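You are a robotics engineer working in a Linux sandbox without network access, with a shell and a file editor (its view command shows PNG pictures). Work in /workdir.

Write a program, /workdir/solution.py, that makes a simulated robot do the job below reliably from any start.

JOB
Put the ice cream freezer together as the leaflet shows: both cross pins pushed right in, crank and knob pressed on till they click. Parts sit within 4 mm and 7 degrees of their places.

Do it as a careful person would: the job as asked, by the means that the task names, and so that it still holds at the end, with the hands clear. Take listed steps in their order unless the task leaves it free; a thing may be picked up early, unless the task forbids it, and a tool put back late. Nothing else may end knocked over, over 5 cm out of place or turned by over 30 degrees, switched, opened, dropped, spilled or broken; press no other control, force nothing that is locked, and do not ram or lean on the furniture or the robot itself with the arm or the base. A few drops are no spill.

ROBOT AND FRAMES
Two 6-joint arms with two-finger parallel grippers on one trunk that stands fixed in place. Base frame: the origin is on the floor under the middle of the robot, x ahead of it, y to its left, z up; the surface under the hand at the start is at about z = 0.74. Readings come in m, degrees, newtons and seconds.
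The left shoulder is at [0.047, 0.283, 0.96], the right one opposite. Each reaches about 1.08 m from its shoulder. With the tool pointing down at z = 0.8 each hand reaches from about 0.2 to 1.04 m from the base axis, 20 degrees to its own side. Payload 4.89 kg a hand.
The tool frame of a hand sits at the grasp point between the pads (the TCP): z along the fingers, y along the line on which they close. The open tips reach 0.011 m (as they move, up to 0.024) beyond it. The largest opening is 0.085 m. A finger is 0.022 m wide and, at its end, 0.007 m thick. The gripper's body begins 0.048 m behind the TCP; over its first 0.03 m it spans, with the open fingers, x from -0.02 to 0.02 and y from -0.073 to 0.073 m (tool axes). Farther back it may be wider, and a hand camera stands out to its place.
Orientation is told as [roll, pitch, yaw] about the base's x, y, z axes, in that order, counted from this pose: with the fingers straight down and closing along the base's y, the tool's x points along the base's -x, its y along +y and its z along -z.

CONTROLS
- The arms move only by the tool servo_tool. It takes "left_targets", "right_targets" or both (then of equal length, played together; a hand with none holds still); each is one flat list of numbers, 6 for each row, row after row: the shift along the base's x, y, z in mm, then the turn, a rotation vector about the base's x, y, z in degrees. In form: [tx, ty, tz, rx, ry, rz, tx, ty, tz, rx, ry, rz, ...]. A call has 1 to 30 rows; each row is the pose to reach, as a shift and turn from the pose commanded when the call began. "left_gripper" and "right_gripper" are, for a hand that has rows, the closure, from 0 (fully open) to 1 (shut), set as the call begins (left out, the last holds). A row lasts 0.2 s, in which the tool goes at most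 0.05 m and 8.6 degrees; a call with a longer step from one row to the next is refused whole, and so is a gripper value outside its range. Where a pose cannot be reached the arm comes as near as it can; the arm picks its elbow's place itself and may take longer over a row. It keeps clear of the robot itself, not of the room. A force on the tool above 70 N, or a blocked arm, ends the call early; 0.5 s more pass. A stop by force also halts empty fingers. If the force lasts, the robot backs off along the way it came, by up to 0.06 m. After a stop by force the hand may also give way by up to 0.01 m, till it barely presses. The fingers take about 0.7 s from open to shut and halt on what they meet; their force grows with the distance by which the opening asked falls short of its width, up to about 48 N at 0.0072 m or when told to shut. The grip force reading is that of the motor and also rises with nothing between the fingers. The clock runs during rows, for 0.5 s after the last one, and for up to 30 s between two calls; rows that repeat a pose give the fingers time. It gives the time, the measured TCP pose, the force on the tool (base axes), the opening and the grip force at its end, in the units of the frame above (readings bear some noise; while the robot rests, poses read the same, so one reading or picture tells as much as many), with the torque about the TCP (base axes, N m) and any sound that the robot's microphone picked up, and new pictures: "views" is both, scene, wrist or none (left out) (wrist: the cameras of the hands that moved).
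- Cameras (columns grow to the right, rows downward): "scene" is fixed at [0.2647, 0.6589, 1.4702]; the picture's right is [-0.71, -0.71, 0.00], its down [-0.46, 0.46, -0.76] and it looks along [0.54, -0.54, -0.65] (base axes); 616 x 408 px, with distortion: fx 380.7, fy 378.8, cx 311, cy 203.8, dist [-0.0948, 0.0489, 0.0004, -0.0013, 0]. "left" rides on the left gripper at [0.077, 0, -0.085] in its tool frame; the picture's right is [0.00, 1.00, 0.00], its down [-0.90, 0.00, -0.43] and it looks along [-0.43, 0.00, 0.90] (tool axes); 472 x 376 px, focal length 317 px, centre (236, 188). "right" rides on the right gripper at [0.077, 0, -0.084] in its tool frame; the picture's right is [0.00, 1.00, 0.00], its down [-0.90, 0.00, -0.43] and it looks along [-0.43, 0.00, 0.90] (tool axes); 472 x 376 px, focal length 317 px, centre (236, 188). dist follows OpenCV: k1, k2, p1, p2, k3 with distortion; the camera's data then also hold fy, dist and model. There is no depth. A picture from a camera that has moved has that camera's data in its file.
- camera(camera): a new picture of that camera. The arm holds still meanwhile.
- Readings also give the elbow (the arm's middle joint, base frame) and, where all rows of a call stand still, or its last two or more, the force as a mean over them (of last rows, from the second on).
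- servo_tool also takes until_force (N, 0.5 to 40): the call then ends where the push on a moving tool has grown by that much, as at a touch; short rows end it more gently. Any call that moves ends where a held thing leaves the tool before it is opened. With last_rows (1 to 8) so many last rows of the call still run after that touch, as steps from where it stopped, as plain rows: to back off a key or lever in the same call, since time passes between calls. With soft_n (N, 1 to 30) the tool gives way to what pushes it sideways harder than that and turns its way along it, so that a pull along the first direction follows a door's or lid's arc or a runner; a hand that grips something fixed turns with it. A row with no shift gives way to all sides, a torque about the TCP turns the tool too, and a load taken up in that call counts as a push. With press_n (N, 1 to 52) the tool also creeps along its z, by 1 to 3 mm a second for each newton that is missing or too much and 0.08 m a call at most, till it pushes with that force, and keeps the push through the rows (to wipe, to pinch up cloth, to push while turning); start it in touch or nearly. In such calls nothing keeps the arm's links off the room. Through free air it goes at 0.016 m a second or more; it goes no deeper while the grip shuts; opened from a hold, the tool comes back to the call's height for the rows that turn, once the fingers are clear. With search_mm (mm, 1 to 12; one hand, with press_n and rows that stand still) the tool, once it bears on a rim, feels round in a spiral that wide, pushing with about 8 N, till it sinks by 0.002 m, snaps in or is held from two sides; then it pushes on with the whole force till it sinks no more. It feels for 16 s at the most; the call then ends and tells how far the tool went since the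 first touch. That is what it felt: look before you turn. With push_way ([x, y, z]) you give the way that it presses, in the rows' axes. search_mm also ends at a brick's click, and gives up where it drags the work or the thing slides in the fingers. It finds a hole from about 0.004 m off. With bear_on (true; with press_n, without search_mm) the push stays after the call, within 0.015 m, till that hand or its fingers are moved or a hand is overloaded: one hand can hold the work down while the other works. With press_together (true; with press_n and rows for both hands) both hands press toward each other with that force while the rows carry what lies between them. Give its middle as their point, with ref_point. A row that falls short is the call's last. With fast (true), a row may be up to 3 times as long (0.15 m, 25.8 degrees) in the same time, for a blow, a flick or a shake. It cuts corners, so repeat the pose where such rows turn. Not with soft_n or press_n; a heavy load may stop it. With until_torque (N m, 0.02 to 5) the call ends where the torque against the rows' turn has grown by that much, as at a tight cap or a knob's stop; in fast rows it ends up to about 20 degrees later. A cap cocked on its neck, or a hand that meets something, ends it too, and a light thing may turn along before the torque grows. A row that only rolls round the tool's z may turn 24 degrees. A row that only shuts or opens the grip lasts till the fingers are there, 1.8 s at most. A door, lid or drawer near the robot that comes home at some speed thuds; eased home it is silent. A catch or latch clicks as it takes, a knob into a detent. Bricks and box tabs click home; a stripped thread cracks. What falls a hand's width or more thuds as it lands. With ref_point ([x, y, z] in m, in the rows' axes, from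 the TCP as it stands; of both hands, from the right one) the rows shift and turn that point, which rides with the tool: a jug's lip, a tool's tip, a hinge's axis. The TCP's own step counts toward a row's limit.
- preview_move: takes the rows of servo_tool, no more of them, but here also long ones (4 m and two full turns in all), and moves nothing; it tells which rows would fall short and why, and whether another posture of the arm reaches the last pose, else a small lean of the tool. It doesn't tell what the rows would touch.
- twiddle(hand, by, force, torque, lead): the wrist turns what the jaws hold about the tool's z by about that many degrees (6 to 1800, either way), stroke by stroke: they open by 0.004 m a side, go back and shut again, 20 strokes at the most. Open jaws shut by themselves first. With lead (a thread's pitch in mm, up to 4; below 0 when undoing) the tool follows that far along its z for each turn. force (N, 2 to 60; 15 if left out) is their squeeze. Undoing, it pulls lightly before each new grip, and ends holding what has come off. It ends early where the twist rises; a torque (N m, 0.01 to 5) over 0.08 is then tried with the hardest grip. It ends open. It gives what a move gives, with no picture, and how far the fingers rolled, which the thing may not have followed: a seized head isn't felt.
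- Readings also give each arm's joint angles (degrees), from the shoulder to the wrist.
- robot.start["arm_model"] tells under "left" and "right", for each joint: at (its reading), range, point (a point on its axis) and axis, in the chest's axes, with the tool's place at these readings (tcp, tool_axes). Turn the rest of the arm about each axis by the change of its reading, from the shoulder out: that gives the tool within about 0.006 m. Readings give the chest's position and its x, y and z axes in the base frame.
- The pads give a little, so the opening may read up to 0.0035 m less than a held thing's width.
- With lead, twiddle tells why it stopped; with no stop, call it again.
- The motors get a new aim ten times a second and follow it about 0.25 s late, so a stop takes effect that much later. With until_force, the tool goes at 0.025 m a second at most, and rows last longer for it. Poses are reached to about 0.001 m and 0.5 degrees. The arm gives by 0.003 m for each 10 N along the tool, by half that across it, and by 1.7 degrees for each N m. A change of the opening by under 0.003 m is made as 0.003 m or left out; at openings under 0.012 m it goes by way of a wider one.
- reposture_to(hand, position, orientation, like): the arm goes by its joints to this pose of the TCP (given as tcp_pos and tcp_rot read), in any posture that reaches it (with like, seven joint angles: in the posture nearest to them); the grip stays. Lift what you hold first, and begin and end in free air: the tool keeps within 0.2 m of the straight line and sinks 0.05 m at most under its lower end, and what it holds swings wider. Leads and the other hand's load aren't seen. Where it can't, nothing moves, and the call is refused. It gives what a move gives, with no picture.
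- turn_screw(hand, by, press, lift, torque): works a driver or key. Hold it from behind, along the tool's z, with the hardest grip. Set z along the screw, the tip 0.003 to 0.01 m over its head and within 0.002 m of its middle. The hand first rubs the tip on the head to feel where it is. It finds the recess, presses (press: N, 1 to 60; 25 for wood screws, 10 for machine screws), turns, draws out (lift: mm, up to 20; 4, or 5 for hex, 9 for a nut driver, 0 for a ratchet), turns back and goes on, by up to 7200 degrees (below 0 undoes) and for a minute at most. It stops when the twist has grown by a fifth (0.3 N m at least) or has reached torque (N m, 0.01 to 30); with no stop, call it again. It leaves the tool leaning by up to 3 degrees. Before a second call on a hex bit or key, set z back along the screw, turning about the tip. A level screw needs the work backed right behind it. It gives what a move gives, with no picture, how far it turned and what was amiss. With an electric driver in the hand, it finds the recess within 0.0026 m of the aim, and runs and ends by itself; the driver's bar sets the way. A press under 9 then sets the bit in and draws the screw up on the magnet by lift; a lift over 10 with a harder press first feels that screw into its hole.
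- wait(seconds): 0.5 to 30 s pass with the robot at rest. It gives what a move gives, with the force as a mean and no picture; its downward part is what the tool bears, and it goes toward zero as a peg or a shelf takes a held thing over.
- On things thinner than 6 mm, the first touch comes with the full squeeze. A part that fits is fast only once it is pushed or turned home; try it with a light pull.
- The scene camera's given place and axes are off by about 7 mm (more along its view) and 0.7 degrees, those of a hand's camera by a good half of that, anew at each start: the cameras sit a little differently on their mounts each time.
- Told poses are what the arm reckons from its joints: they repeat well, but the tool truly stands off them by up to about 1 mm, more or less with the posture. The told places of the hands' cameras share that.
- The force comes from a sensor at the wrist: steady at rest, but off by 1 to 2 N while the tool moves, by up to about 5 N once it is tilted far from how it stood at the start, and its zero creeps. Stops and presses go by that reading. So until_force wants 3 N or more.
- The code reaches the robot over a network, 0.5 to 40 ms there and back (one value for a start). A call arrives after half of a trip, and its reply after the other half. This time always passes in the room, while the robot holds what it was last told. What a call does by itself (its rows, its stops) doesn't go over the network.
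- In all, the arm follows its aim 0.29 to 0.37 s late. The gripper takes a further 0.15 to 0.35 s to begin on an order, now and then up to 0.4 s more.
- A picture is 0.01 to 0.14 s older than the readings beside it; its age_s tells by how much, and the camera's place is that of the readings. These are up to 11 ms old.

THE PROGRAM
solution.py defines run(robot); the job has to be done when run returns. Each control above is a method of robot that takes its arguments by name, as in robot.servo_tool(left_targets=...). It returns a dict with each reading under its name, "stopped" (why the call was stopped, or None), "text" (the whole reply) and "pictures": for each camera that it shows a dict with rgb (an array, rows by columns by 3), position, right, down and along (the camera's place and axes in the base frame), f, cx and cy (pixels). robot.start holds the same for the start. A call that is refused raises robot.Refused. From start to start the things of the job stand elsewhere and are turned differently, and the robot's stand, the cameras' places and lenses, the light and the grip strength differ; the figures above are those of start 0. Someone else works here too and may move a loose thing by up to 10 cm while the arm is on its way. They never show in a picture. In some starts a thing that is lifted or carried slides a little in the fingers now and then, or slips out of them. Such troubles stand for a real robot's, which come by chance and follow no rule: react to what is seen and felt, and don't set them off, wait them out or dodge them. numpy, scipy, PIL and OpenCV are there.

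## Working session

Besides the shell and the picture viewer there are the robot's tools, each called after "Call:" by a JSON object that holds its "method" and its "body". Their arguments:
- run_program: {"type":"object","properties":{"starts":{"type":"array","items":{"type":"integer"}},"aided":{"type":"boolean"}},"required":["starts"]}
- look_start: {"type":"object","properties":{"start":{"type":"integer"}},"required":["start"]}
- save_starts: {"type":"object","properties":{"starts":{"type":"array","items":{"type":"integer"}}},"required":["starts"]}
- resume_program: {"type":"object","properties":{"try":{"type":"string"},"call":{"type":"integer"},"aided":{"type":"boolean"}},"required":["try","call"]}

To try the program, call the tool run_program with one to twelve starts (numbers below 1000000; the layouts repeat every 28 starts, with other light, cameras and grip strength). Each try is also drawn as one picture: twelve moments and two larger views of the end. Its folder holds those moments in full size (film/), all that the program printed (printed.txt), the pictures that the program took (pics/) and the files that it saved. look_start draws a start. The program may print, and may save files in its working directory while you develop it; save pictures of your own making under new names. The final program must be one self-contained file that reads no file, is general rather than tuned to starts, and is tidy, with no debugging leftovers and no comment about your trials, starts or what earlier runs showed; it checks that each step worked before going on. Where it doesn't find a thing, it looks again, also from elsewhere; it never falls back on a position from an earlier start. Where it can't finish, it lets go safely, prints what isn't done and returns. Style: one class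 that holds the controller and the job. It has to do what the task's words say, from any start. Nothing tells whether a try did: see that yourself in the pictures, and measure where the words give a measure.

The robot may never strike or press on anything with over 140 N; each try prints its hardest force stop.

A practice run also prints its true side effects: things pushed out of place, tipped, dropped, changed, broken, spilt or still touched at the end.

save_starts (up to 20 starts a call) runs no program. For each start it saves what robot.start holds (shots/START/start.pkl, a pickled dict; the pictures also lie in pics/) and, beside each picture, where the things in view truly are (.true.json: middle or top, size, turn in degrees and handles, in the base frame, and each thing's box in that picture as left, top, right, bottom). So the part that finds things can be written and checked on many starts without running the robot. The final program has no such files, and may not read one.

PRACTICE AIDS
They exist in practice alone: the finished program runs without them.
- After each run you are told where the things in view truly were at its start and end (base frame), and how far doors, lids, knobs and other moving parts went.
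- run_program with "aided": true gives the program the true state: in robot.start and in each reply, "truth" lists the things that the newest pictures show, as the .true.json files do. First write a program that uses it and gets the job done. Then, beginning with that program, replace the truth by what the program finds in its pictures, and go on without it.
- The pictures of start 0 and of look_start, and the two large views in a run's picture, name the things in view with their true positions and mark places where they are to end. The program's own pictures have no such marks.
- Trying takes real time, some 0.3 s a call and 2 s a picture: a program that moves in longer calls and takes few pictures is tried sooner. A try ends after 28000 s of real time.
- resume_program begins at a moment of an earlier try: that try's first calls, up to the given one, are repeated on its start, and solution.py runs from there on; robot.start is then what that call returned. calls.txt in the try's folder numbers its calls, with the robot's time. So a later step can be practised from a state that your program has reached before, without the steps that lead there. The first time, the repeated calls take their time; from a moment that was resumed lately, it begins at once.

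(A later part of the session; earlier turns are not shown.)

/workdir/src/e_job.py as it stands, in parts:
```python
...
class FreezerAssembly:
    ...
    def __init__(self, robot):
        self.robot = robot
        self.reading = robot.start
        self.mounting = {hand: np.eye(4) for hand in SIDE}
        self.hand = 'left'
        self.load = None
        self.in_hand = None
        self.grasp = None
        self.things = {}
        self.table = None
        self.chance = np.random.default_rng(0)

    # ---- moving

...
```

```bash
cd /workdir; cat src/f_job.py; cat dev/lib.py dev/t5.py
```

```text
    def note(self, *args):
        pass

    def viewpoints(self, point, distance, count):
        """Poses of the working hand from which its camera sees the point, from different sides."""
        cloud, options = self.cloud(self.others()), []
        for yaw, tilt, away in product(range(-150, 151, 25), (-15, 0, 15, 30), (distance, 0.8 * distance)):
            tool = tool_pose((0, 0, 0), yaw, tilt)
            eye = np.array([0.077, 0, -0.085])
            tool = shifted(tool, point - apply(tool, eye + away * np.array([-sin(29), 0, cos(29)])))
            cost = strain(self.hand, tool) + 2 * (away < distance)
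            if np.isfinite(cost):
                options.append((cost, yaw, tool, apply(tool, eye)))
        chosen, yaws = [], []
        for blocked, (_, yaw, tool, eye) in product((False, True), sorted(options, key=lambda o: o[0])):
            if len(chosen) == count or any(abs(yaw - other) < 60 for other in yaws):
                continue
            screens = [thing for thing in self.others() if thing.kind in ('tub', 'can', 'leaflet')]
            if blocked or not any(hidden(thing.shape, *apply(inverse(thing.pose), [eye, point])[:, None])[0]
                                  for thing in screens):
                if min(hand_clearance(tool, MAX_OPENING, cloud), arm_clearance(self.hand, tool, cloud)) > 0.02:
                    chosen.append(tool)
                    yaws.append(yaw)
        return chosen

    def look_at(self, point, distance, count):
        if not self.viewpoints(point, distance, 1):
            self.use('left' if self.hand == 'right' else 'right')
        views = []
        for tool in self.viewpoints(point, distance, count):
            self.travel(tool, MAX_OPENING)
            views.append(self.look())
        return views

    def relocate(self, thing, T):
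        """Notes a thing's new pose; what sits in it goes along."""
        motion = T @ inverse(thing.pose)
        for other in self.others(thing):
            in_holder = other.kind == 'paddle' and self.upright(other) and not other.fitted and other is not self.load
            if thing.kind == 'tub' and other.fitted or thing.kind == 'holder' and in_holder:
                other.pose = motion @ other.pose
        thing.pose, thing.lost = T, False

    @staticmethod
    def upright(thing):
        return thing.pose[2, 2] > 0.95

    def track(self, thing, views, spread=None, reaches=(9, 5, 2.5)):
        """Refines a thing's pose. Returns whether the pictures show it about there."""
        if spread is None:
            loose = np.array([10, 10, 0.7, 0.5, 0.5, 10])
            spread = np.array([3, 3, 0.7, 2, 2, 6]) if thing.kind == 'paddle' and self.upright(thing) else loose
        others = self.others(thing)
        T = fit(thing.shape, thing.pose, views, others, spread, reaches=reaches)
        score, amount = agreement(thing.shape, T, views, others)
        self.note('track', thing.name, score, amount, difference(T, thing.pose))
        if amount < 0.1 or score < 0.42:
            return False
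        self.relocate(thing, T)
        return True

    def seek(self, thing, views, radius):
        """Searches the pictures for a thing near where it last was, lying any way."""
        spots = self.table.spots
        spots = spots[np.linalg.norm(spots - apply(thing.pose, thing.shape.anchor)[:2], axis=1) < radius]
        riders = [other for other in self.others(thing) if thing.kind == 'tub' and other.fitted]
        score, T = search(thing.shape, thing.shape.rests, spots, views, self.others(thing, *riders))
        self.note('seek', thing.name, score, T)
        if score < FOUND:
            return False
        if thing.shape.period == 180 and T[:3, 0] @ thing.pose[:3, 0] < 0:
            T = T @ turn(z=180)
        self.relocate(thing, T)
        return True

    def locate(self, thing):
        """Finds a thing that is not where it was, first nearby, then anywhere on the table."""
        thing.lost, thing.fitted = True, False
        views = self.look_at(np.r_[apply(thing.pose, thing.shape.middle)[:2], TABLE + 0.02], 0.38, 2)
        self.review(views, thing)
        if self.seek(thing, views, 0.25):
            return
        for stations in (SURVEY, SECOND_SURVEY):
            views = self.survey(stations)
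            self.review(views, thing)
            if self.seek(thing, views, 2):
                return
        raise LookupError(f'the {thing.name} is nowhere in sight')

    def review(self, views, *excepted):
        """Follows loose things that the pictures show to have been moved."""
        for thing in self.others(self.load, self.things['leaflet'], *excepted):
            if thing.fitted or thing.kind == 'paddle' and self.upright(thing):
                continue
            score, amount = agreement(thing.shape, thing.pose, views, self.others(thing))
            if amount > 0.5 and score < 0.4 and not self.track(thing, views):
                self.seek(thing, views, 0.14)

    # ---- planning

    def seat(self, thing):
        """The pose in which a part belongs, and the direction in which it comes out."""
        tub, can, dasher, crank = (self.things[name].pose for name in ('tub', 'can', 'dasher', 'crank'))
        side = -1 if thing.name.endswith('1') else 1
        shaft = apply(dasher, [0, 0, 0.18])

        def on_axis(point, height):
            return pose((*point[:2], tub[2, 3] + height / 1000), tub[:3, :3])

        if thing.kind == 'pin':
            return tub @ mm(88.2 * side, -20.5, 166.3) @ turn(x=-90), -tub[:3, 1]
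        return {'can': tub @ mm(z=14), 'dasher': on_axis(can[:3, 3], 18), 'paddle': dasher @ mm(23.2 * side, 0, 5),
                'lid': on_axis((shaft + can[:3, 3]) / 2, 122), 'frame': on_axis((shaft + tub[:3, 3]) / 2, 158),
                'crank': on_axis(shaft, 183), 'knob': crank @ mm(66, 0, 9)}[thing.kind], UP

    @staticmethod
    def twins(thing):
        """The turns that leave a part looking the same."""
        turns = [turn(z=angle) for angle in range(0, 360, thing.shape.period or 15)]
        return turns + [T @ mm(z=100) @ turn(x=180) for T in turns if thing.kind == 'paddle']

    def stands(self, thing, keep_clear=()):
        """Ways to set a thing down on free spots of the table, each with a cost."""
        shape = thing.shape
        spots, inset = self.table.spots[::3], self.table.inset[::3]
        reach = min(shape.radius, 0.108) if thing.kind == 'tub' else shape.radius
        cloud = self.cloud(self.others(thing) + list(keep_clear))
        room = cKDTree(cloud[:, :2]).query(spots)[0] - reach
        tall = cKDTree(cloud[cloud[:, 2] > TABLE + 0.06, :2]).query(spots)[0] - reach
        costs = (4 * np.linalg.norm(spots - thing.pose[:2, 3], axis=1) + 8 * abs(spots[:, 0] - 0.73) + 2 * abs(spots[:, 1])
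                 + 1.5 * ramp(room, 0.05, 0.01) + 2 * ramp(tall, 0.12, 0.02) + ramp(inset - reach, 0.06, 0.01))
        costs[(room < 0.012) | (inset < min(reach, 0.085) + 0.015)] = np.inf
        stands = []
        for _ in range(8):
            best = costs.argmin()
            if np.isinf(costs[best]):
                break
            for rest, yaw in product(self.rests_for(thing), range(0, 360, 30)):
                T = turn(z=yaw) @ rest
                stands.append((shifted(T, np.r_[spots[best] - apply(T, shape.middle)[:2], TABLE]), costs[best]))
            costs[np.linalg.norm(spots - spots[best], axis=1) < 0.09] = np.inf
        return stands

    def rests_for(self, thing):
        """The ways in which a thing may be set down: as it lies now, or the right way up."""
        now = max(thing.shape.rests, key=lambda rest: rest[2, :3] @ thing.pose[2, :3])
        rests = [now, thing.shape.rests[1 if thing.kind == 'knob' else 0]]
        if thing.kind == 'can' and now[2, 2] < -0.5:
            rests.append(thing.shape.rests[1])
        if thing.kind == 'paddle':
            return thing.shape.rests[:1]
        return rests[1:] if rests[0] is rests[1] else rests

    def crowding(self, thing, T, hand, grasp, way, cloud):
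        """A cost for how near the hand comes to other things when it takes or leaves the part there."""
        tool = T @ grasp.pose
        if way is None:
            poses = [(tool @ mm(z=-back), grasp.opening) for back in np.linspace(0, BACK, 4)]
            poses.append((shifted(tool, UP * LIFT), grasp.width))
        else:
            free, _, short = FITTINGS[thing.kind]
            poses = [(shifted(tool, way * short / 1000) @ mm(z=-back), self.release_opening(grasp))
                     for back in np.linspace(0, BACK, 5)]
            poses += [(shifted(tool, way * out / 1000), grasp.width) for out in np.linspace(short, free, 5)]
        need, least = 0.003 if way is None else 0.001, ROOMY
        for place, opening in poses:
            least = min(least, hand_clearance(place, opening, cloud))
            if least < need:
                return np.inf
        if min(arm_clearance(hand, poses[k][0], cloud) for k in (0, 3)) < 0.005:
            return np.inf
        return 3 * ramp(least, 0.012, need) ** 2

    @staticmethod
    def release_opening(grasp):
        return min(MAX_OPENING, grasp.width + 0.008)

    def plan(self, thing, goals, way=None, stands=(), limit=np.inf):
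        """The cheapest way to one of the goals, setting the part down on stands between if need be.

        Goals and stands are (pose, cost). Returns the first move: hand, grasp, target and whether that is a goal.
        """
        grasps, hands = grasps_of(thing.kind), list(SIDE)
        states = [thing.pose] + [T for T, _ in (*goals, *stands)]
        ends, stops = slice(1, 1 + len(goals)), slice(1 + len(goals), None)
        ways = [None] + [way] * len(goals) + [None] * len(stands)
        tools = np.array(states)[:, None] @ np.array([grasp.pose for grasp in grasps])
        widths = np.array([grasp.width for grasp in grasps])
        costs = np.full((len(states), len(hands), len(grasps)), np.inf)
        for s, width in product(range(len(states)), np.unique(widths)):
            usable = np.flatnonzero((widths == width) & (tools[s, :, 2, 2] < -0.3))
            usable = usable[headroom(tools[s, usable], width) > 0.001]
            here, out = tools[s, usable], tools[s, usable]
            out[:, :3, 3] += UP * LIFT if ways[s] is None else way * FITTINGS[thing.kind][0] / 1000
            for h, hand in enumerate(hands):
                costs[s, h, usable] = np.max([strain(hand, T) for T in (here, out, here @ mm(z=-BACK))], 0)
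        costs[0] += [grasp.cost for grasp in grasps] + self.chance.uniform(0, self.doubt, costs[0].shape)
        costs[0, hands.index(self.hand)] -= 0.3
        costs[stops] += [grasp.cost / 2 for grasp in grasps]
        costs[ends] += np.reshape([cost for _, cost in goals], (-1, 1, 1))
        costs[ends, :, [way is not None and not grasp.final for grasp in grasps]] = np.inf
        costs = costs.reshape(len(states), -1)
        prints = tools[..., :3, :].reshape(len(states), len(grasps), 12) @ np.sqrt(np.arange(2, 14)) + widths
        prints = np.hstack([prints + 10 * h for h in range(len(hands))]) + [[20 * (w is None)] for w in ways]
        tolls = np.array([4 + cost for _, cost in stands])
        unchecked, cloud = np.isfinite(costs), self.cloud(self.others(thing))
        while True:
            levels = [(costs[ends].min(0), costs[ends].argmin(0) + 1, None)]
            for _ in range(3 if len(stands) else 0):
                onward = costs[stops] + levels[-1][0]
                via = costs[stops] + (onward.min(1) + tolls)[:, None]
                levels.append((via.min(0), via.argmin(0) + stops.start, onward.argmin(1)))
            totals = costs[0] + np.array([level[0] for level in levels])
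            depth, choice = np.unravel_index(totals.argmin(), totals.shape)
            if not totals[depth, choice] < limit:
                return None
            steps, state = [], 0
            for _, targets, onward in levels[depth::-1]:
                steps += [(state, choice), (targets[choice], choice)]
                state = targets[choice]
                choice = None if onward is None else onward[state - stops.start]
            if not any(unchecked[step] for step in steps):
                h, g = divmod(steps[0][1], len(grasps))
                self.note('plan', thing.name, depth, totals.min(), hands[h], tools[0, g], tools[steps[1][0], g])
                return SimpleNamespace(hand=hands[h], grasp=grasps[g], target=states[steps[1][0]], last=depth == 0)
            for state, choice in steps:
                h, g = divmod(choice, len(grasps))
                if not suits(grasps[g], thing.shape):
                    costs[:, g::len(grasps)] = np.inf
                elif unchecked[state, choice]:
                    same = abs(prints - prints[state, choice]) < 1e-7
                    costs[same] += self.crowding(thing, states[state], hands[h], grasps[g], ways[state], cloud)
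                    unchecked[same] = False

    def next_move(self, thing, goals, way=None):
        move = self.plan(thing, goals, way, limit=6) or self.plan(thing, goals, way, self.stands(thing))
        if move is None:
            raise RuntimeError(f'there is no way to take the {thing.name}')
        return move

    def work_site(self):
        """Where the tub should stand, label toward the robot, and what is in the way there."""
        tub = self.things['tub']
        places = np.vstack([grid((0.70, 0.87), (-0.16, 0.161), 0.01), tub.pose[:2, 3]])
        costs = ((places[:, 0] - 0.74) / 0.06) ** 2 + (places[:, 1] / 0.07) ** 2
        costs[self.table.inset[cKDTree(self.table.spots).query(places)[1]] < 0.1] = np.inf
        gaps = {}
        for thing in self.others(tub):
            tree = cKDTree(self.cloud([thing])[:, :2])
            gaps[thing.name] = room = np.min([tree.query(places + [0, y])[0] - r
                                              for y, r in ((0, 0.09), (0.088, 0.026), (-0.088, 0.026))], 0)
            fixed = thing.kind in ('leaflet', 'holder', 'paddle')
            costs += np.where(room < 0.025, 1000 if fixed else 3, 2 * ramp(room, 0.07, 0.025))
        stays = tub.pose[1, 0] < -cos(12) and costs[-1] < costs.min() + 1 and min(g[-1] for g in gaps.values()) >= 0.025
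        best = -1 if stays else costs[:-1].argmin()
        site = tub.pose if stays else pose((*places[best], TABLE)) @ turn(z=-90)
        return site, [self.things[name] for name, room in gaps.items() if room[best] < 0.025]

    # ---- handling

    def pick(self, thing, move):
        """Takes a thing and lifts it, unless it turns out to have been moved. Returns whether it is held."""
        self.use(move.hand)
        grasp, planned = move.grasp, thing.pose
        above = shifted(planned @ grasp.pose @ mm(z=-BACK), UP * 0.1)
        self.travel(within_reach(self.hand, above), MAX_OPENING)
        views = [self.look()]
        self.review(views, thing)
        if not self.track(thing, views):
            self.refind(thing)
            return False
< truncated lines 272-292 >
...003:
            self.set_fingers(grasp.opening)
            self.go(self.tool @ mm(z=-BACK))
            raise RuntimeError(f'the fingers missed the {thing.name}')
        self.in_hand = inverse(self.tool) @ thing.pose
        self.in_hand[1, 3] -= apply(self.in_hand, grasp.pivot)[1]
        self.load, self.grasp, thing.fitted = thing, grasp, False
        self.go(shifted(self.tool, UP * LIFT), 0.01)
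        self.measure_load(self.look())
        return True

    def refind(self, thing):
        """Looks for a thing that is not where it was expected."""
        if thing.kind == 'paddle' and self.upright(thing):
            views = self.look_at(thing.pose[:3, 3], 0.33, 2)
            holder = self.things['holder']
            if not self.track(holder, views):
                self.seek(holder, views, 0.15)
            if self.track(thing, views):
                return
        self.locate(thing)

    def measure_load(self, view):
        """Sees how the held part sits in the fingers; it may have slid."""
        load, tool = self.load, self.tool
        if self.opening < self.grasp.width - 0.0045:
            raise RuntimeError(f'the {load.name} slipped out')
        shape, others, prior = load.shape, self.others(load), tool @ self.in_hand
        frame = pose(apply(prior, self.grasp.pivot), tool[:3, :3])
        T = fit(shape, prior, [view], others, IN_HAND, frame, (9, 5, 2.5))
        score = agreement(shape, T, [view], others)[0]
        if score < 0.7:
            slides = np.insert(grid((-0.015, 0.0151), (-0.012, 0.025), 0.0015), 1, 0, 1) @ tool[:3, :3].T
            turned = [frame @ turn(y=angle) @ inverse(frame) @ prior for angle in range(-24, 25, 3)]
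            trials = [(R[:3, :3], apply(R, shape.anchor) + slides) for R in turned]
            for guess in best_voted(shape, trials, [view], [view.free], 3, 0.003):
                guess = fit(shape, guess, [view], others, IN_HAND, frame, (5, 2.5))
                better = agreement(shape, guess, [view], others)[0]
                if better > score + 0.1:
                    T, score = guess, better
        self.note('load', load.name, score, difference(inverse(frame) @ T @ mm(*1000 * self.grasp.pivot), inverse(frame) @ prior @ mm(*1000 * self.grasp.pivot)))
        if score > 0.4:
            self.in_hand, load.pose = inverse(tool) @ T, T

    def let_go(self, opening):
        self.set_fingers(opening)
        self.load = None
        self.go(self.tool @ mm(z=-BACK), 0.015)

    def set_down(self, T):
        thing = self.load
        self.travel(shifted(T, UP * LIFT) @ inverse(self.in_hand))
        self.measure_load(self.look())
        target = T @ inverse(self.in_hand)
        self.settle(shifted(target, UP * 0.012))
        self.go(shifted(target, -UP * 0.005), until_force=8 if thing.kind == 'tub' else 4)
        self.note('set', difference(thing.pose, T), self.force)
        self.let_go(self.grasp.opening)
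        thing.pose = T
        if not self.track(thing, [self.look()], reaches=(14, 9, 5, 2.5)):
            self.locate(thing)

    def sight_seat(self, thing, view):
        """Measures the held part and what it goes onto in one picture."""
        self.measure_load(view)
        if not self.track(self.things['tub'], [view], reaches=(6, 4, 2.5)):
            raise RuntimeError('the tub is not where it was')
        for name in {'dasher': ['can'], 'paddle': ['dasher'], 'lid': ['dasher'], 'frame': ['dasher'],
                     'crank': ['dasher'], 'knob': ['crank']}.get(thing.kind, []):
            self.track(self.things[name], [view], np.array([0.7, 0.7, 0.5, 0.3, 0.3, 1.5]), (4, 2.5))

    def insert(self, twin):
        """Brings the held part into its seat and lets go."""
        thing = self.load
        free, aim, short = FITTINGS[thing.kind]

        def tool_at(out, aside=(0, 0, 0)):
            seat, way = self.seat(thing)
            return shifted(seat @ twin @ inverse(self.in_hand), way * out / 1000 + aside)

        self.travel(tool_at(free))
        self.sight_seat(thing, self.look())
        for attempt in range(6):
            way = self.seat(thing)[1]
            lead = max(apply(self.in_hand, thing.shape.corners), key=lambda p: -(self.tool[:3, :3] @ p) @ way)
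            self.settle(tool_at(free if attempt == 0 else aim), lead)
            self.go(tool_at(aim), until_force=5)
            self.sight_seat(thing, self.look())
            side = unit(np.cross(way, (1, 1, 0.3)))
            aside = turn(*way * 90 * attempt)[:3, :3] @ side * (0.0013 if attempt > 1 else 0)
            self.settle(tool_at(aim, aside), lead)
            self.go(tool_at(short - (1.5 if short == 0 else 0), aside), until_force=6)
            missing = (self.tool - tool_at(short))[:3, 3] @ way
            self.note('insert', thing.name, missing * 1000, self.force, self.reading['stopped'])
            if missing < (0.012 if thing.kind in ('crank', 'knob', 'paddle') else 0.002):
                thing.pose, thing.fitted = self.seat(thing)[0] @ twin, True
                self.let_go(self.release_opening(self.grasp))
                return
            self.go(shifted(self.tool, way * (aim - short - missing * 1000) / 1000), 0.01)
        raise RuntimeError(f'the {thing.name} does not go in')

    def press(self, thing):
        """Presses a part on with the shut fingertips until it clicks."""
        top = apply(thing.pose, [0, 0, thing.shape.corners[:, 2].max() if thing.kind == 'knob' else 0.024])
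        tool = min((tool_pose(top + UP * fingertip(0), yaw) for yaw in range(-90, 91, 30)), key=lambda T: strain(self.hand, T))
        self.travel(shifted(tool, UP * 0.035), 0)
        self.look()
        self.settle(shifted(tool, UP * 0.03))
        self.go(shifted(tool, -UP * 0.004), until_force=4)
        for k in range(40):
            self.play([shifted(self.tool, -UP * 0.001)] * 3)
            self.note('press', (self.tool - tool)[2, 3] * 1000, self.force, {k: v for k, v in self.reading.items() if 'sound' in k or 'hear' in k or 'click' in str(v) and k != 'text'})
            if self.force[2] > 55:
                break
        self.go(shifted(tool, UP * 0.05), 0.01)

    def recover(self):
        """Brings the hand into a state from which a step can begin."""
        thing = self.load
        if thing is None:
            return
        if self.opening < self.grasp.width - 0.0045 or 'left the tool' in (self.reading['stopped'] or ''):
            self.load, thing.lost = None, True
            self.go(within_reach(self.hand, shifted(self.tool, UP * 0.04)))
            return
        cloud, options = self.cloud(self.others(thing)), []
        for T, cost in self.stands(thing):
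            tool = T @ inverse(self.in_hand)
            cost += max(strain(self.hand, tool), strain(self.hand, shifted(tool, UP * LIFT)))
            if np.isfinite(cost) and headroom(tool, self.opening) > 0.001:
                options.append((cost + self.crowding(thing, T, self.hand, self.grasp, None, cloud), len(options), T))
        if not options or np.isinf(min(options)[0]):
            raise LookupError(f'there is no place to put the {thing.name} down')
        self.set_down(min(options)[2])

    # ---- steps

    def persist(self, step, *arguments):
        """Repeats a step until it reports success."""
        self.doubt = 0.0
        for _ in range(14):
            try:
                self.recover()
                for thing in self.things.values():
                    if thing.lost:
                        self.locate(thing)
                if step(*arguments):
                    return
            except (RuntimeError, self.robot.Refused) as trouble:
                print(f'Trying again: {trouble}')
                self.doubt += 0.5
        raise LookupError('too many attempts')

    def place_tub(self):
        tub = self.things['tub']
        site, blockers = self.work_site()
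        self.note('site', site[:2, 3], [thing.name for thing in blockers])
        if site is tub.pose:
            return True
        for thing in blockers:
            move = self.plan(thing, self.stands(thing, [SimpleNamespace(shape=tub.shape, pose=site)]))
            if move:
                break
        else:
            thing, move = tub, self.next_move(tub, self.stands(tub) if blockers else [(site, 0)])
        if self.pick(thing, move):
            self.set_down(move.target)
        return False

    def install(self, name):
        thing = self.things[name]
        seat, way = self.seat(thing)
        move = self.next_move(thing, [(seat @ twin, 0) for twin in self.twins(thing)], way)
        if not self.pick(thing, move):
            return False
        if not move.last:
            self.set_down(move.target)
            return False
        self.insert(inverse(seat) @ move.target)
        if thing.kind in ('crank', 'knob'):
            self.track(thing, [self.look()], np.array([1, 1, 8, 3, 3, 3]), (14, 9, 5, 2.5))
            thing.pose = self.seat(thing)[0] @ inverse(seat) @ move.target
            self.press(thing)
        self.play([self.tool] * 2, MAX_OPENING if thing.kind != 'paddle' else None)
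        self.track(thing, [self.look()], SEATED)
        return True

    def run(self):
        try:
            self.take_stock()
            self.persist(self.place_tub)
            for name in ORDER:
                self.persist(self.install, name)
        except (LookupError, RuntimeError) as trouble:
            print('Not finished:', trouble)
        self.park()


def run(robot):
    FreezerAssembly(robot).run()
import pickle,time,sys,glob,os
for _f in sorted(glob.glob('/workdir/src/[a-d]_*.py')): exec(compile(open(_f).read(),_f,'exec'))
from PIL import Image
np.set_printoptions(precision=3,suppress=True,linewidth=170)
def load(f): return pickle.load(open(f,'rb'))
def mkview(d):
    v=make_view(d['pic'],d['hand'],pose(*d['pose']),d.get('width',0.0853)); mount(v,np.eye(4)); return v
def truth(D):
    T={}
    for d in D:
        for t in d['truth']: T[t['name'].split()[-1],tuple(t['centre'])]=t
    return T
def truepose(kind,t):
    c=np.array(t['centre']); y=t['yaw']
    if kind=='pin': R=turn(z=y+180)@turn(x=90); return [shifted(R,np.r_[c[:2],0.7483]-R[:3,2]*0.009)]
    if kind=='crank':
        if t['tilt']<5: R=turn(z=y); return [shifted(R,np.r_[(c-apply(R,[0.032,0,0]))[:2],0.74])]
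        return [shifted(R,np.r_[(c-apply(R,[0.032,0,0.0165]))[:2],0.7527]) for R in (turn(z=y)@turn(y=1.5)@turn(x=a) for a in (90,-90))]
    if kind=='knob' and t['tilt']>5: return [None]
    if kind=='leaflet': R=turn(z=y); return [shifted(R,np.r_[(c-apply(R,[0,0.077,0]))[:2],0.74])]
    return [shifted(turn(z=y),np.r_[c[:2],0.754 if kind=='paddle' else 0.74])]
def overlay(view,things,sc=2,crop=None,gamma=1):
    im=cv2.resize(np.uint8(255*(view.rgb/255)**gamma),None,fx=sc,fy=sc,interpolation=cv2.INTER_CUBIC); U=[]
    for t in things:
        e,o,s=samples(view,t.shape,t.pose,[q for q in things if q is not t]) if not getattr(t,'own',0) else in_sight(t.shape,apply(inverse(t.pose),view.camera[:3,3]))
        uv=project(view,apply(t.pose,t.shape.edge[e])); U.append(uv)
        for u,v in uv:
            if abs(u)<2000 and abs(v)<2000: cv2.circle(im,(int(((u+.5)*sc-.5)*16),int(((v+.5)*sc-.5)*16)),10,(0,255,255),-1,cv2.LINE_AA,4)
    if crop:
        U=U[0]; c=np.clip((U.min(0)+U.max(0))/2 if len(U) else [236,188],np.array(crop)/2,np.array([472,376])-np.array(crop)/2); x,y=((c-np.array(crop)/2)*sc).astype(int)
        im=im[y:y+int(crop[1]*sc),x:x+int(crop[0]*sc)]
    return im[::-1,::-1].copy()
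def montage(ims,cols=2,out='/workdir/dev/v.png'):
    ims=[Image.open(f) if isinstance(f,str) else Image.fromarray(f) for f in ims]
    w,h=max(i.size[0] for i in ims),max(i.size[1] for i in ims)
    M=Image.new('RGB',(w*cols,h*((len(ims)+cols-1)//cols)))
    for i,im in enumerate(ims): M.paste(im,((i%cols)*w,(i//cols)*h))
    M.save(out)
def thing(kind,T): return SimpleNamespace(kind=kind,shape=shape_of(kind),pose=T)
def grid(x0,x1,y0,y1,s): return np.array(list(product(np.arange(x0,x1,s),np.arange(y0,y1,s))))
# offline planner test with perfect perception
from lib import *
import json
exec(open('/workdir/src/e_job.py').read()+open('/workdir/src/f_job.py').read())
def rpy(T): return Rotation.from_matrix(T[:3,:3]@DOWN[:3,:3].T).as_euler('xyz',degrees=True)
def desc(T): return f"({T[0,3]:.2f},{T[1,3]:.2f} lean {np.degrees(np.arccos(-T[2,2].clip(-1,1))):.0f} yaw {rpy(T)[2]:.0f})"
class Off(FreezerAssembly):
    def put(s,h,T,w): s.reading.update({h+'_tcp_pos':T[:3,3],h+'_tcp_rot':rpy(T),h+'_width':w,h+'_wrist_force':[0,0,0],'stopped':None})
    def play(s,poses,opening=None,**k):
        w=s.opening if opening is None else opening
        if opening==0 and s.want: w=s.want.width-0.001
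        for a,b in zip([s.tool]+poses,poses): assert gap(a,b)[0]<=50 and gap(a,b)[1]<=8.6,gap(a,b)
        if posture(s.hand,np.array(poses)).span.max()>0.815: print('   OUT OF REACH')
        s.rows+=len(poses); s.put(s.hand,poses[-1],w)
        if s.load: s.load.pose=s.tool@s.in_hand
        return False
    def look(s): return None
    def review(s,*a): pass
    def track(s,*a,**k): return True
    def measure_load(s,v): pass
    def press(s,t): pass
    def pick(s,t,m): s.want=m.grasp; return super().pick(t,m)
    def note(s,*a):
        if a[0]=='plan': s.log.append(f'{a[1]}[{a[4][0]}{a[2]} {a[3]:.1f}]'+(desc(a[5])+desc(a[6]) if VERB else ''))
        if a[0]=='site': s.log.append(f'site{a[1].round(2)}{a[2] or ""}')
def layout(st):
    TR={}
    for c in ['scene','right','left']:
        for t in json.load(open(f'../shots/{st}/pics/000_{c}.true.json'))['things']: TR[t['name'].split()[-1],tuple(t['centre'])]=t
    j=Off(SimpleNamespace(start={},Refused=ZeroDivisionError)); j.rows=0; j.log=[]; j.want=None
    for h in SIDE: j.put(h,tool_pose((0.42,0.6*SIDE[h],1.12)),MAX_OPENING)
    rng=np.random.default_rng(st); n={}
    for (k,_),t in TR.items():
        if k in('holder','leaflet'): continue
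        P=truepose(k,t); T=P[0]
        if T is None: R=turn(z=rng.uniform(0,360))@shape_of(k).rests[0]; T=shifted(R,np.r_[(t['centre']-apply(R,[0,0,0.0225]))[:2],0.74])
        n[k]=n.get(k,0)+1; j.add(k+(f' {n[k]}' if k in('pin','paddle') else ''),T)
    a,b=j.things['paddle 1'].pose,j.things['paddle 2'].pose; j.add('holder',pose((*(a+b)[:2,3]/2,0.74),a[:3,:3]))
    c=np.vstack([apply(t.pose,t.shape.corners) for t in j.things.values()]); ty=j.things['tub'].pose[1,3]
    lf=[t for (k,_),t in TR.items() if k=='leaflet']; cy=j.things['frame'].pose[1,3]
    j.add('leaflet',pose((max(0.97,c[c[:,1]<-0.15,0].max()+0.02),min(-0.23,ty-0.33),0.74))@turn(z=-90))
    sp=grid((0.59,1.2),(-0.62,0.68),0.005); j.table=SimpleNamespace(spots=sp,inset=np.minimum(sp[:,0]-0.59,np.minimum(sp[:,1]+0.62,0.68-sp[:,1])))
    return j
VERB=os.environ.get('V')
if __name__=='__main__':
  for st in map(int,sys.argv[1:]):
    j=layout(st); t0=time.time(); j.take_stock=lambda:None; j.run(); print(st,f'{time.time()-t0:.0f}s rows {j.rows}',' '.join(j.log),flush=True)
```

```bash
cd /workdir; sed -n 262,300p src/f_job.py; cat solution.py | head -60
```

```text
        """Takes a thing and lifts it, unless it turns out to have been moved. Returns whether it is held."""
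        self.use(move.hand)
        grasp, planned = move.grasp, thing.pose
        above = shifted(planned @ grasp.pose @ mm(z=-BACK), UP * 0.1)
        self.travel(within_reach(self.hand, above), MAX_OPENING)
        views = [self.look()]
        self.review(views, thing)
        if not self.track(thing, views):
            self.refind(thing)
            return False
        if gap(thing.pose, planned).max() > 8:
            return False
        self.travel(thing.pose @ grasp.pose @ mm(z=-BACK), grasp.opening)
        views.append(self.look())
        if not self.track(thing, views[1:]):
            self.refind(thing)
            return False
        self.track(thing, views, reaches=(3, 2.5))
        target = thing.pose @ grasp.pose
        self.go(target @ mm(z=-35))
        self.settle(target @ mm(z=-35))
        if self.go(target, until_force=5):
            missing = gap(self.tool, target)[0]
            self.go(self.tool @ mm(z=-0.8 if missing < 3 else -BACK))
            if missing >= 3:
                raise RuntimeError(f'the fingers met something on the way to the {thing.name}')
        else:
            self.settle(target)
        self.set_fingers(0)
        self.note('closed', self.opening, grasp.width, self.force)
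        if abs(self.opening + 0.0012 - grasp.width) > 0.003:
            self.set_fingers(grasp.opening)
            self.go(self.tool @ mm(z=-BACK))
            raise RuntimeError(f'the fingers missed the {thing.name}')
        self.in_hand = inverse(self.tool) @ thing.pose
        self.in_hand[1, 3] -= apply(self.in_hand, grasp.pivot)[1]
        self.load, self.grasp, thing.fitted = thing, grasp, False
        self.go(shifted(self.tool, UP * LIFT), 0.01)
        self.measure_load(self.look())
import numpy as np, cv2, pickle, json, time
from scipy.spatial.transform import Rotation as Rot
from PIL import Image
np.set_printoptions(precision=4,suppress=True,linewidth=160)
R0=np.diag([-1.,1,-1]); UP=np.array([0,0,1.])
def rpy2R(r): return Rot.from_euler('xyz',r,degrees=True).as_matrix()@R0
def R2rpy(R): return Rot.from_matrix(R@R0.T).as_euler('xyz',degrees=True)
def rz(a): return Rot.from_euler('z',a,degrees=True).as_matrix()
def ry(a): return Rot.from_euler('y',a,degrees=True).as_matrix()
def rx(a): return Rot.from_euler('x',a,degrees=True).as_matrix()
def rv(v): return Rot.from_rotvec(v,degrees=True).as_matrix()
def vr(R): return Rot.from_matrix(R).as_rotvec(degrees=True)
def unit(v): v=np.asarray(v,float); return v/np.linalg.norm(v)
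def tool(yaw,tilt=0): return rz(yaw)@ry(-tilt)@R0
CAMP=np.array([0.077,0,-0.085]); CAMR=np.array([[0,1,0],[-0.9026,0,-0.4304],[-0.4304,0,0.9026]]).T
SIDE={'left':1,'right':-1}
def wrist(h,p,z):
    s=SIDE[h]; W=p-0.242*z-np.array([0.06,0.42*s,0.96])
    phi=np.arctan2(W[1],W[0])+s*np.arcsin(min(1,0.134/np.hypot(*W[:2])))
    e=np.array([np.cos(phi),np.sin(phi),0]); n=np.array([-e[1],e[0],0])
    return W,phi,e,n,unit(np.cross(z,n))
def ik(h,p,R):
    s=SIDE[h]; z=R[:,2]; W,phi,e,n,a=wrist(h,np.asarray(p,float),z)
    P=W-0.1*a; r,hh=P@e,P[2]; D=np.hypot(r,hh)
    q3=np.arccos(np.clip((D*D-0.425**2-0.392**2)/(2*0.425*0.392),-1,1))
    q2=np.arctan2(r,hh)-np.arctan2(0.392*np.sin(q3),0.425+0.392*np.cos(q3))
    q4=q2+q3-np.arctan2(-a[2],a@e); q5=np.arccos(-s*z@n); q6=s*np.arctan2(np.cross(a,R[:,0])@z,-a@R[:,0])
    return np.degrees([-s*phi,q2,q3,q4,q5,q6]),D
def ok(h,p,R):
    q,D=ik(h,p,R); return D<0.808 and abs(q[5])<170 and 20<q[4]<160
class B:
    def __init__(s,robot):
        s.r=robot; s.last=robot.start; s.n=0; s.t0=time.time()
        s.cmd={h:s.pose(h) for h in('left','right')}
    def pose(s,h): return np.array(s.last[h+'_tcp_pos']),rpy2R(s.last[h+'_tcp_rot'])
    def play(s,h,poses,grip=None,**kw):
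        while poses:
            p0,Ra=s.cmd[h]; n=0
            while n<min(30,len(poses)) and np.linalg.norm(vr(poses[n][1]@Ra.T))<165: n+=1
            rows=[float(x) for p,R in poses[:n] for x in [*((p-p0)*1000),*vr(R@Ra.T)]]
            a={h+'_targets':rows}
            if grip is not None: a[h+'_gripper']=float(grip); grip=None
            s.last=s.r.servo_tool(**a,**kw); s.cmd[h]=poses[n-1]; poses=poses[n:]
            p,R=s.pose(h)
            if s.last['stopped'] or np.linalg.norm(p-s.cmd[h][0])>0.012 or 'press_n' in kw or 'soft_n' in kw:
                if 'press_n' not in kw and 'until_force' not in kw: print('STOP/SHORT',s.last['stopped'],p,s.cmd[h][0],s.last['text'][:0])
                s.cmd[h]=(p,R); break
        return s.last
    def move(s,h,p,R=None,grip=None,step=0.045,hold=0,**kw):
        p0,Ra=s.cmd[h]; R=Ra if R is None else R; p=np.array(p,float)
        v=vr(R@Ra.T); n=max(1,int(np.ceil(max(np.linalg.norm(p-p0)/step,np.linalg.norm(v)/8))))
        return s.play(h,[(p0+(p-p0)*i/n,rv(v*i/n)@Ra) for i in list(range(1,n+1))+[n]*hold],grip,**kw)
    def swing(s,h,a,b):
        (p0,Ra),(p1,Rb)=a,b; q0=ik(h,p0,Ra)[0][5]; q1=ik(h,p1,Rb)[0][5]
        def at(t):
            p=p0+(p1-p0)*t; z=unit(Ra[:,2]*(1-t)+Rb[:,2]*t)
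            while True:
                W,phi,e,n,ax=wrist(h,p,z); x=rv(-z*SIDE[h]*(q0+(q1-q0)*t))@-ax
                R=np.stack([x,np.cross(z,x),z],1)
                if ik(h,p,R)[1]<0.81: return p,R
```

View /workdir/start0/pics/000_scene.png

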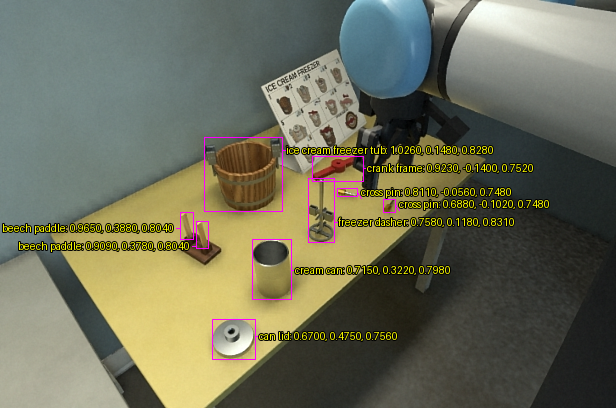

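```bash
cd /workdir/dev; python - <<'E'
s=open('t5.py').read()
s=s.replace("        w=s.opening if opening is None else opening\n","        if not poses: return False\n        w=s.opening if opening is None else opening\n")
open('t5.py','w').write(s)
s=open('../src/e_job.py').read()
s=s.replace("        self.chance = np.random.default_rng(0)\n","        self.chance = np.random.default_rng(0)\n        self.doubt = 0.0\n")
open('../src/e_job.py','w').write(s)
E
ls ../shots; export OMP_NUM_THREADS=1; (timeout 550 python t5.py $(seq 0 13) > o1 2>&1 &) ; timeout 550 python t5.py $(seq 14 27) > o2 2>&1; sleep 5; cat o1 o2
```

```text
0
1
10
11
12
13
14
15
16
17
18
19
2
20
21
22
23
24
25
26
27
3
4
5
6
7
8
9
0 7s rows 1291 site[0.73 0.1 ]['dasher'] dasher[r0 3.8] site[0.73 0.1 ] tub[l0 1.5] site[0.73 0.1 ] can[l0 -0.3] dasher[r0 0.4] paddle 1[l0 2.2] paddle 2[l0 3.8] lid[l0 0.1] frame[r0 0.8] pin 1[l0 2.9] pin 2[r0 2.6] crank[r2 16.2] crank[r1 10.5] crank[r0 1.1] knob[r0 4.1]
1 5s rows 1031 site[0.72 0.04] tub[l0 -0.0] site[0.72 0.04] can[l0 -0.3] dasher[l0 0.6] paddle 1[l0 1.6] paddle 2[l0 1.8] lid[l0 0.0] frame[r0 0.5] pin 1[r0 2.2] pin 2[r0 2.2] crank[r2 15.8] crank[r1 10.1] crank[r0 0.4] knob[r0 4.1]
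2 3s rows 863 site[0.8  0.01] tub[l0 0.3] site[0.8  0.01] can[l0 -0.1] dasher[l0 2.4] paddle 1[l0 1.9] paddle 2[l0 4.1] lid[l0 0.1] frame[r0 0.5] pin 1[r0 1.8] pin 2[r0 2.2] crank[r0 1.1] knob[r0 3.8]
Trying again: there is no way to take the paddle 1
Trying again: there is no way to take the paddle 1
Trying again: there is no way to take the paddle 1
Trying again: there is no way to take the paddle 1
Trying again: there is no way to take the paddle 1
Trying again: there is no way to take the paddle 1
Trying again: there is no way to take the paddle 1
Trying again: there is no way to take the paddle 1
Trying again: there is no way to take the paddle 1
Trying again: there is no way to take the paddle 1
Trying again: there is no way to take the paddle 1
Trying again: there is no way to take the paddle 1
Trying again: there is no way to take the paddle 1
Trying again: there is no way to take the paddle 1
Not finished: too many attempts
3 9s rows 271 site[ 0.83 -0.01] tub[l0 0.2] site[ 0.83 -0.01] can[l0 -0.0] dasher[r0 0.6]
4 5s rows 1127 site[0.81 0.06] tub[l0 0.8] site[0.81 0.06] can[l0 -0.3] dasher[l0 0.0] paddle 1[l0 3.3] paddle 2[l0 8.6] lid[l0 0.0] frame[r0 0.8] pin 1[l0 1.6] pin 2[l0 4.4] crank[r2 17.5] crank[r1 11.4] crank[r0 1.4] knob[r0 4.2]
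Trying again: no clear way there
Not finished: there is no place to put the paddle 1 down
5 2s rows 267 site[ 0.75 -0.01] tub[l0 -0.1] site[ 0.75 -0.01] can[l0 -0.3] dasher[l0 0.6] paddle 1[l0 2.1]
Trying again: no clear way there
Trying again: no clear way there
Trying again: no clear way there
6 6s rows 1064 site[0.75 0.04] tub[l0 -0.0] site[0.75 0.04] can[l0 -0.3] dasher[l0 0.8] paddle 1[l0 1.8] paddle 2[l0 1.7] lid[l0 0.0] frame[r0 0.4] pin 1[l0 2.4] pin 1[l0 2.2] pin 1[l0 2.1] pin 1[l0 2.9] pin 2[r0 1.9] crank[r1 15.1] crank[r0 0.4] knob[r0 4.2]
7 5s rows 1172 site[0.82 0.03]['dasher'] dasher[l0 2.4] site[0.82 0.03] tub[r0 1.2] site[0.82 0.03] can[r0 -0.1] dasher[l0 0.2] paddle 1[l0 1.9] paddle 2[l0 11.6] lid[l0 0.3] frame[r0 1.0] pin 1[l0 1.7] pin 2[r0 2.2] crank[r1 13.6] crank[r0 1.2] knob[r0 4.1]
8 5s rows 1024 site[0.81 0.07] tub[l0 -0.2] site[0.81 0.07] can[l0 -0.3] dasher[l0 0.0] paddle 1[l0 2.9] paddle 2[l0 11.6] lid[l0 0.0] frame[l0 0.6] pin 1[r0 4.9] pin 2[r0 1.3] crank[r1 11.4] crank[r0 1.4] knob[r1 9.1] knob[r0 3.9]
9 3s rows 907 site[0.79 0.03] tub[l0 0.2] site[0.79 0.03] can[l0 -0.3] dasher[l0 -0.0] paddle 1[l0 3.0] paddle 2[l0 1.7] lid[l0 0.0] frame[r0 1.2] pin 1[r0 2.2] pin 2[r0 2.4] crank[r0 1.1] knob[r0 4.1]
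10 4s rows 1049 site[0.74 0.1 ] tub[l0 0.1] site[0.74 0.1 ] can[l0 2.7] dasher[l0 0.7] paddle 1[l0 1.8] paddle 2[l0 1.7] lid[l0 0.0] frame[r0 1.4] pin 1[r0 2.7] pin 2[r0 1.2] crank[r1 10.9] crank[r0 0.9] knob[r0 4.1]
11 5s rows 1068 site[0.83 0.06]['pin 1'] pin 1[l0 1.8] site[0.83 0.06] tub[l0 0.5] site[0.83 0.06] can[l0 -0.0] dasher[l0 0.6] paddle 1[l0 4.3] paddle 2[l0 1.9] lid[l0 0.3] frame[r0 1.5] pin 1[r0 3.4] pin 2[r0 1.3] crank[r2 18.2] crank[r1 11.8] crank[r0 2.1] knob[r0 -0.0]
12 6s rows 1384 site[ 0.73 -0.03]['can', 'dasher', 'pin 1'] can[l0 2.0] site[ 0.73 -0.03]['dasher', 'pin 1'] dasher[r0 3.8] site[ 0.73 -0.03]['pin 1'] pin 1[r0 2.9] site[ 0.73 -0.03] tub[l1 5.7] site[ 0.73 -0.03] tub[l0 -0.0] site[ 0.73 -0.03] can[l0 -0.3] dasher[r0 0.0] paddle 1[l0 2.1] paddle 2[l0 2.8] lid[l0 -0.0] frame[r0 0.2] pin 1[r0 2.3] pin 2[r0 3.0] crank[r1 11.1] crank[r0 0.5] knob[r0 3.8]
13 4s rows 984 site[ 0.72 -0.05]['pin 1'] pin 1[l0 2.8] site[ 0.72 -0.05] tub[l0 -0.0] site[ 0.72 -0.05] can[l0 -0.3] dasher[l0 -0.3] paddle 1[l0 1.6] paddle 2[l0 2.5] lid[l0 -0.0] frame[r0 0.5] pin 1[l0 1.5] pin 2[r0 2.4] crank[r0 0.8] knob[r0 4.0]
14 5s rows 1052 site[0.81 0.07] tub[l0 -0.1] site[0.81 0.07] can[l0 -0.3] dasher[l0 -0.1] paddle 1[l0 2.7] paddle 2[l0 2.0] lid[l0 0.3] frame[r0 0.9] pin 1[l0 6.3] pin 2[l0 1.4] crank[r1 11.3] crank[r0 1.4] knob[r0 4.2]
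15 5s rows 1066 site[0.82 0.04] tub[l0 -0.2] site[0.82 0.04] can[l0 -0.0] dasher[l0 1.9] paddle 1[l0 1.8] paddle 2[l0 4.2] lid[l0 0.3] frame[r0 0.8] pin 1[l0 1.5] pin 2[r0 2.7] crank[r2 17.4] crank[r1 11.4] crank[r0 1.6] knob[r0 -0.0]
16 5s rows 1010 site[0.74 0.03] tub[l0 -0.2] site[0.74 0.03] can[l0 -0.3] dasher[l0 0.6] paddle 1[l0 1.8] paddle 2[l0 1.7] lid[l0 0.0] frame[r0 1.0] pin 1[r0 1.7] pin 2[r0 2.6] crank[r2 17.4] crank[r1 10.6] crank[r0 0.5] knob[r0 4.3]
17 4s rows 1066 site[0.72 0.12] tub[l0 0.1] site[0.72 0.12] can[l0 -0.3] dasher[l0 -0.1] paddle 1[l0 1.9] paddle 2[l0 1.8] lid[l0 1.0] frame[r0 0.4] pin 1[l0 1.9] pin 2[r0 1.8] crank[r1 10.7] crank[r0 1.0] knob[r0 4.1]
18 4s rows 940 site[0.76 0.02] tub[l0 0.1] site[0.76 0.02] can[l0 -0.3] dasher[l0 -0.2] paddle 1[l0 3.4] paddle 2[l0 11.6] lid[l0 0.0] frame[r0 0.3] pin 1[r0 1.3] pin 2[r0 1.6] crank[r1 10.9] crank[r0 0.4] knob[r0 3.8]
Trying again: there is no way to take the paddle 2
Trying again: there is no way to take the paddle 2
Trying again: there is no way to take the paddle 2
Trying again: there is no way to take the paddle 2
Trying again: there is no way to take the paddle 2
Trying again: there is no way to take the paddle 2
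Trying again: there is no way to take the paddle 2
Trying again: there is no way to take the paddle 2
Trying again: there is no way to take the paddle 2
Trying again: there is no way to take the paddle 2
Trying again: there is no way to take the paddle 2
Trying again: there is no way to take the paddle 2
Trying again: there is no way to take the paddle 2
Trying again: there is no way to take the paddle 2
Not finished: too many attempts
19 7s rows 461 site[0.74 0.08]['can', 'lid'] can[l0 2.0] site[0.74 0.08]['lid'] lid[l0 2.5] site[0.74 0.08] tub[l0 -0.1] site[0.74 0.08] can[l0 -0.3] dasher[l0 0.1] paddle 1[l0 3.5]
20 6s rows 979 site[0.8 0. ] tub[l0 -0.1] site[0.8 0. ] can[l0 -0.0] dasher[l0 -0.0] paddle 1[l0 1.9] paddle 2[l0 11.6] lid[l0 0.3] frame[r0 1.0] pin 1[r1 11.3] pin 1[r0 1.8] pin 2[r0 1.2] crank[r1 11.2] crank[r0 1.0] knob[r0 3.8]
21 5s rows 1097 site[0.78 0.06] tub[l0 -0.2] site[0.78 0.06] can[l0 -0.3] dasher[l0 0.7] paddle 1[l0 1.9] paddle 2[l0 1.8] lid[l0 0.0] frame[r0 0.4] pin 1[l0 2.8] pin 2[l0 1.2] crank[r2 16.9] crank[r1 10.8] crank[r0 1.1] knob[r0 4.1]
22 3s rows 863 site[0.79 0.01] tub[l0 -0.1] site[0.79 0.01] can[l0 -0.3] dasher[l0 1.7] paddle 1[l0 3.3] paddle 2[l0 1.7] lid[l0 2.1] frame[r0 0.3] pin 1[r0 2.2] pin 2[r0 2.6] crank[r0 1.0] knob[r0 4.5]
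23 7s rows 1217 site[ 0.71 -0.04]['pin 1'] tub[l0 2.8] site[ 0.71 -0.04]['pin 1'] pin 1[l0 5.1] site[ 0.71 -0.04] tub[l0 -0.1] site[ 0.71 -0.04] can[l0 -0.3] dasher[l0 -0.0] paddle 1[l0 1.9] paddle 2[l0 1.8] lid[l0 -0.0] frame[r0 0.6] pin 1[l0 2.7] pin 2[r0 1.8] crank[r2 16.5] crank[r1 10.9] crank[r0 0.6] knob[r0 3.9]
24 5s rows 1007 site[0.73 0.04] tub[l0 -0.2] site[0.73 0.04] can[l0 -0.3] dasher[l0 0.3] paddle 1[l0 1.7] paddle 2[l0 1.8] lid[l0 0.0] frame[r0 0.4] pin 1[r0 2.3] pin 2[r0 1.2] crank[r2 16.0] crank[r1 10.3] crank[r0 0.6] knob[r0 4.5]
25 6s rows 1139 site[ 0.7  -0.04] tub[l0 -0.2] site[ 0.7  -0.04] can[l1 10.4] can[l0 -0.3] dasher[l0 -0.2] paddle 1[l0 1.9] paddle 2[l0 2.6] lid[l0 -0.0] frame[r0 0.6] pin 1[r0 2.2] pin 2[r0 1.5] crank[r2 17.0] crank[r1 11.2] crank[r0 0.4] knob[r0 3.9]
26 4s rows 1019 site[0.75 0.03]['can'] can[l0 2.6] site[0.75 0.03] tub[l0 -0.0] site[0.75 0.03] can[l0 -0.3] dasher[l0 0.6] paddle 1[l0 1.7] paddle 2[l0 2.4] lid[l0 0.0] frame[r0 1.1] pin 1[r0 2.3] pin 2[r0 1.2] crank[r1 10.6] crank[r0 0.5] knob[r0 4.7]
27 4s rows 1094 site[0.74 0.  ]['can'] can[l0 2.7] site[0.74 0.  ] tub[l0 -0.1] site[0.74 0.  ] can[l0 -0.3] dasher[l0 -0.3] paddle 1[l0 1.8] paddle 2[l0 1.9] lid[l0 0.0] frame[r0 0.4] pin 1[r0 2.2] pin 2[r0 1.3] crank[r1 13.6] crank[r0 0.4] knob[r0 3.9]
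```

```bash
cd /workdir; head -5 runs/013_start1/calls.txt; tail -3 runs/013_start1/calls.txt | cut -c1-300; ls runs/013_start1 runs/013_start1/pics | head -40; tail -30 runs/013_start1/printed.txt | cut -c1-250; df -h /workdir | tail -1
```

```text
1 1.9 s servo_tool
2 4.3 s servo_tool
3 6.2 s servo_tool
4 7.5 s servo_tool
5 9.8 s servo_tool
157 296.2 s servo_tool
158 296.3 s camera
159 296.4 s camera
runs/013_start1:
calls.txt
crank_held.pkl
crank_held.png
crank_pre.pkl
crank_pre.png
crank_turned.pkl
crank_turned.png
crank_up.pkl
crank_up.png
film
film.png
pics
printed.txt
solution.py

runs/013_start1/pics:
180_right.json
180_right.png
182_right.json
182_right.png
188_right.json
188_right.png
190_right.json
190_right.png
194_right.json
194_right.png
195_right.json
195_right.png
      tub {'centre': [0.76, -0.004, 0.828], 'yaw': -88.0, 'tilt': 0, 'foot_top_z': [0.74, 0.916]}
      crank {'centre': [0.775, -0.163, 0.752], 'yaw': -109.0, 'tilt': 87, 'foot_top_z': [0.738, 0.767]}
      frame {'centre': [0.761, -0.005, 0.91], 'yaw': -88.0, 'tilt': 0, 'foot_top_z': [0.898, 0.922]}
      pin {'centre': [0.751, -0.092, 0.906], 'yaw': -89.0, 'tilt': 7, 'foot_top_z': [0.896, 0.916]}
      pin2 {'centre': [0.698, -0.223, 0.748], 'yaw': 127.0, 'tilt': 0, 'foot_top_z': [0.74, 0.757]}
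      dasher {'centre': [0.76, -0.004, 0.849], 'yaw': 92.0, 'tilt': 0, 'foot_top_z': [0.758, 0.94]}
[ 0.7743 -0.1293  0.769 ] [  1.2582 -17.496  -19.3783] (array([ 14.8884,  48.6271,  84.4059, 148.328 ,  98.6899,  32.9041]), np.float64(0.6056150035630432))
STOP/SHORT stopped in row 9 (right hand): the force on the tool passed its limit at 70 N (the readings are from after the stop); the commanded pose is now the measured one [ 0.7583 -0.1249  0.9371] [ 0.7569 -0.1245  0.8262] 
STOP/SHORT stopped in row 7 (right hand): the force on the tool passed its limit at 98 N (the readings are from after the stop); the commanded pose is now the measured one [ 0.774  -0.119   0.8988] [ 0.7743 -0.1293  0.769 ] 
STOP/SHORT stopped in row 2 (right hand): the force on the tool passed its limit at 70 N (the readings are from after the stop); the commanded pose is now the measured one [ 0.7751 -0.1187  0.8946] [ 0.7743 -0.1293  0.769 ] 
at 275.3 stopped in row 2 (right hand): the force on the tool passed its limit at 70 N (the readings are from after the stop); the commanded pose is now the measured one [0.7751, -0.1187, 0.8946] [5.2, -18.1, -20.9] F [-3.3, -3.5, 4.9] T [0.26, -0.08
grip 281.8 None [0.776, -0.1169, 0.8997] [4.9, -18.3, -20.6] F [-1.1, 3.4, 10.4] T [-0.07, 0.12, 0.05] w 0.0353 23.2 {'stops so far': '3, the hardest at 98 N'}
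STOP/SHORT stopped in row 5 (right hand): the held thing left the tool; the commanded pose is now the measured one [ 0.7754 -0.1368  0.9256] [ 0.776  -0.1369  0.9397] 
lift 283.6 stopped in row 5 (right hand): the held thing left the tool; the commanded pose is now the measured one [0.7754, -0.1368, 0.9256] [4.9, -18.2, -20.7] F [-0.9, -3.5, -1.1] T [0.03, -0.01, 0.02] w 0.0353 17.0 {'stops so far': '3, the hardest
(np.float64(1.7879297582414548), array([[-0.    ,  0.9063, -0.4226],
       [-1.    , -0.    ,  0.    ],
       [ 0.    ,  0.4226,  0.9063]]), array([ 0.7   , -0.25  ,  0.7464]), 270, array([ 2.5277, 60.8581, 44.8859, 60.7718, 88.2129,  1.7879]), np.float64(0.7552256449102077))
STOP/SHORT stopped in row 8 (right hand): the force on the tool passed its limit at 78 N (the readings are from after the stop); the commanded pose is now the measured one [ 0.7421 -0.2031  0.903 ] [ 0.7014 -0.25    0.7988] 
down 292.6 None [0.7037, -0.2515, 0.776] [1.5, 14.3, -8.2] F [-0.4, 0.7, 0.1] T [-0.13, -0.07, 0.03] w 0.036 14.7 {'stops so far': '4, the hardest at 98 N'}
open 294.9 None [0.7036, -0.2514, 0.776] [1.5, 14.3, -8.2] F [-0.4, 0.8, 0.1] T [-0.14, -0.06, 0.02] w 0.0425 0.0 {'stops so far': '4, the hardest at 98 N'}
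      crank {'centre': [0.775, -0.163, 0.752], 'yaw': -109.0, 'tilt': 87, 'foot_top_z': [0.738, 0.767]}
/dev/vda        252G  1.8G   80G   3% /
```

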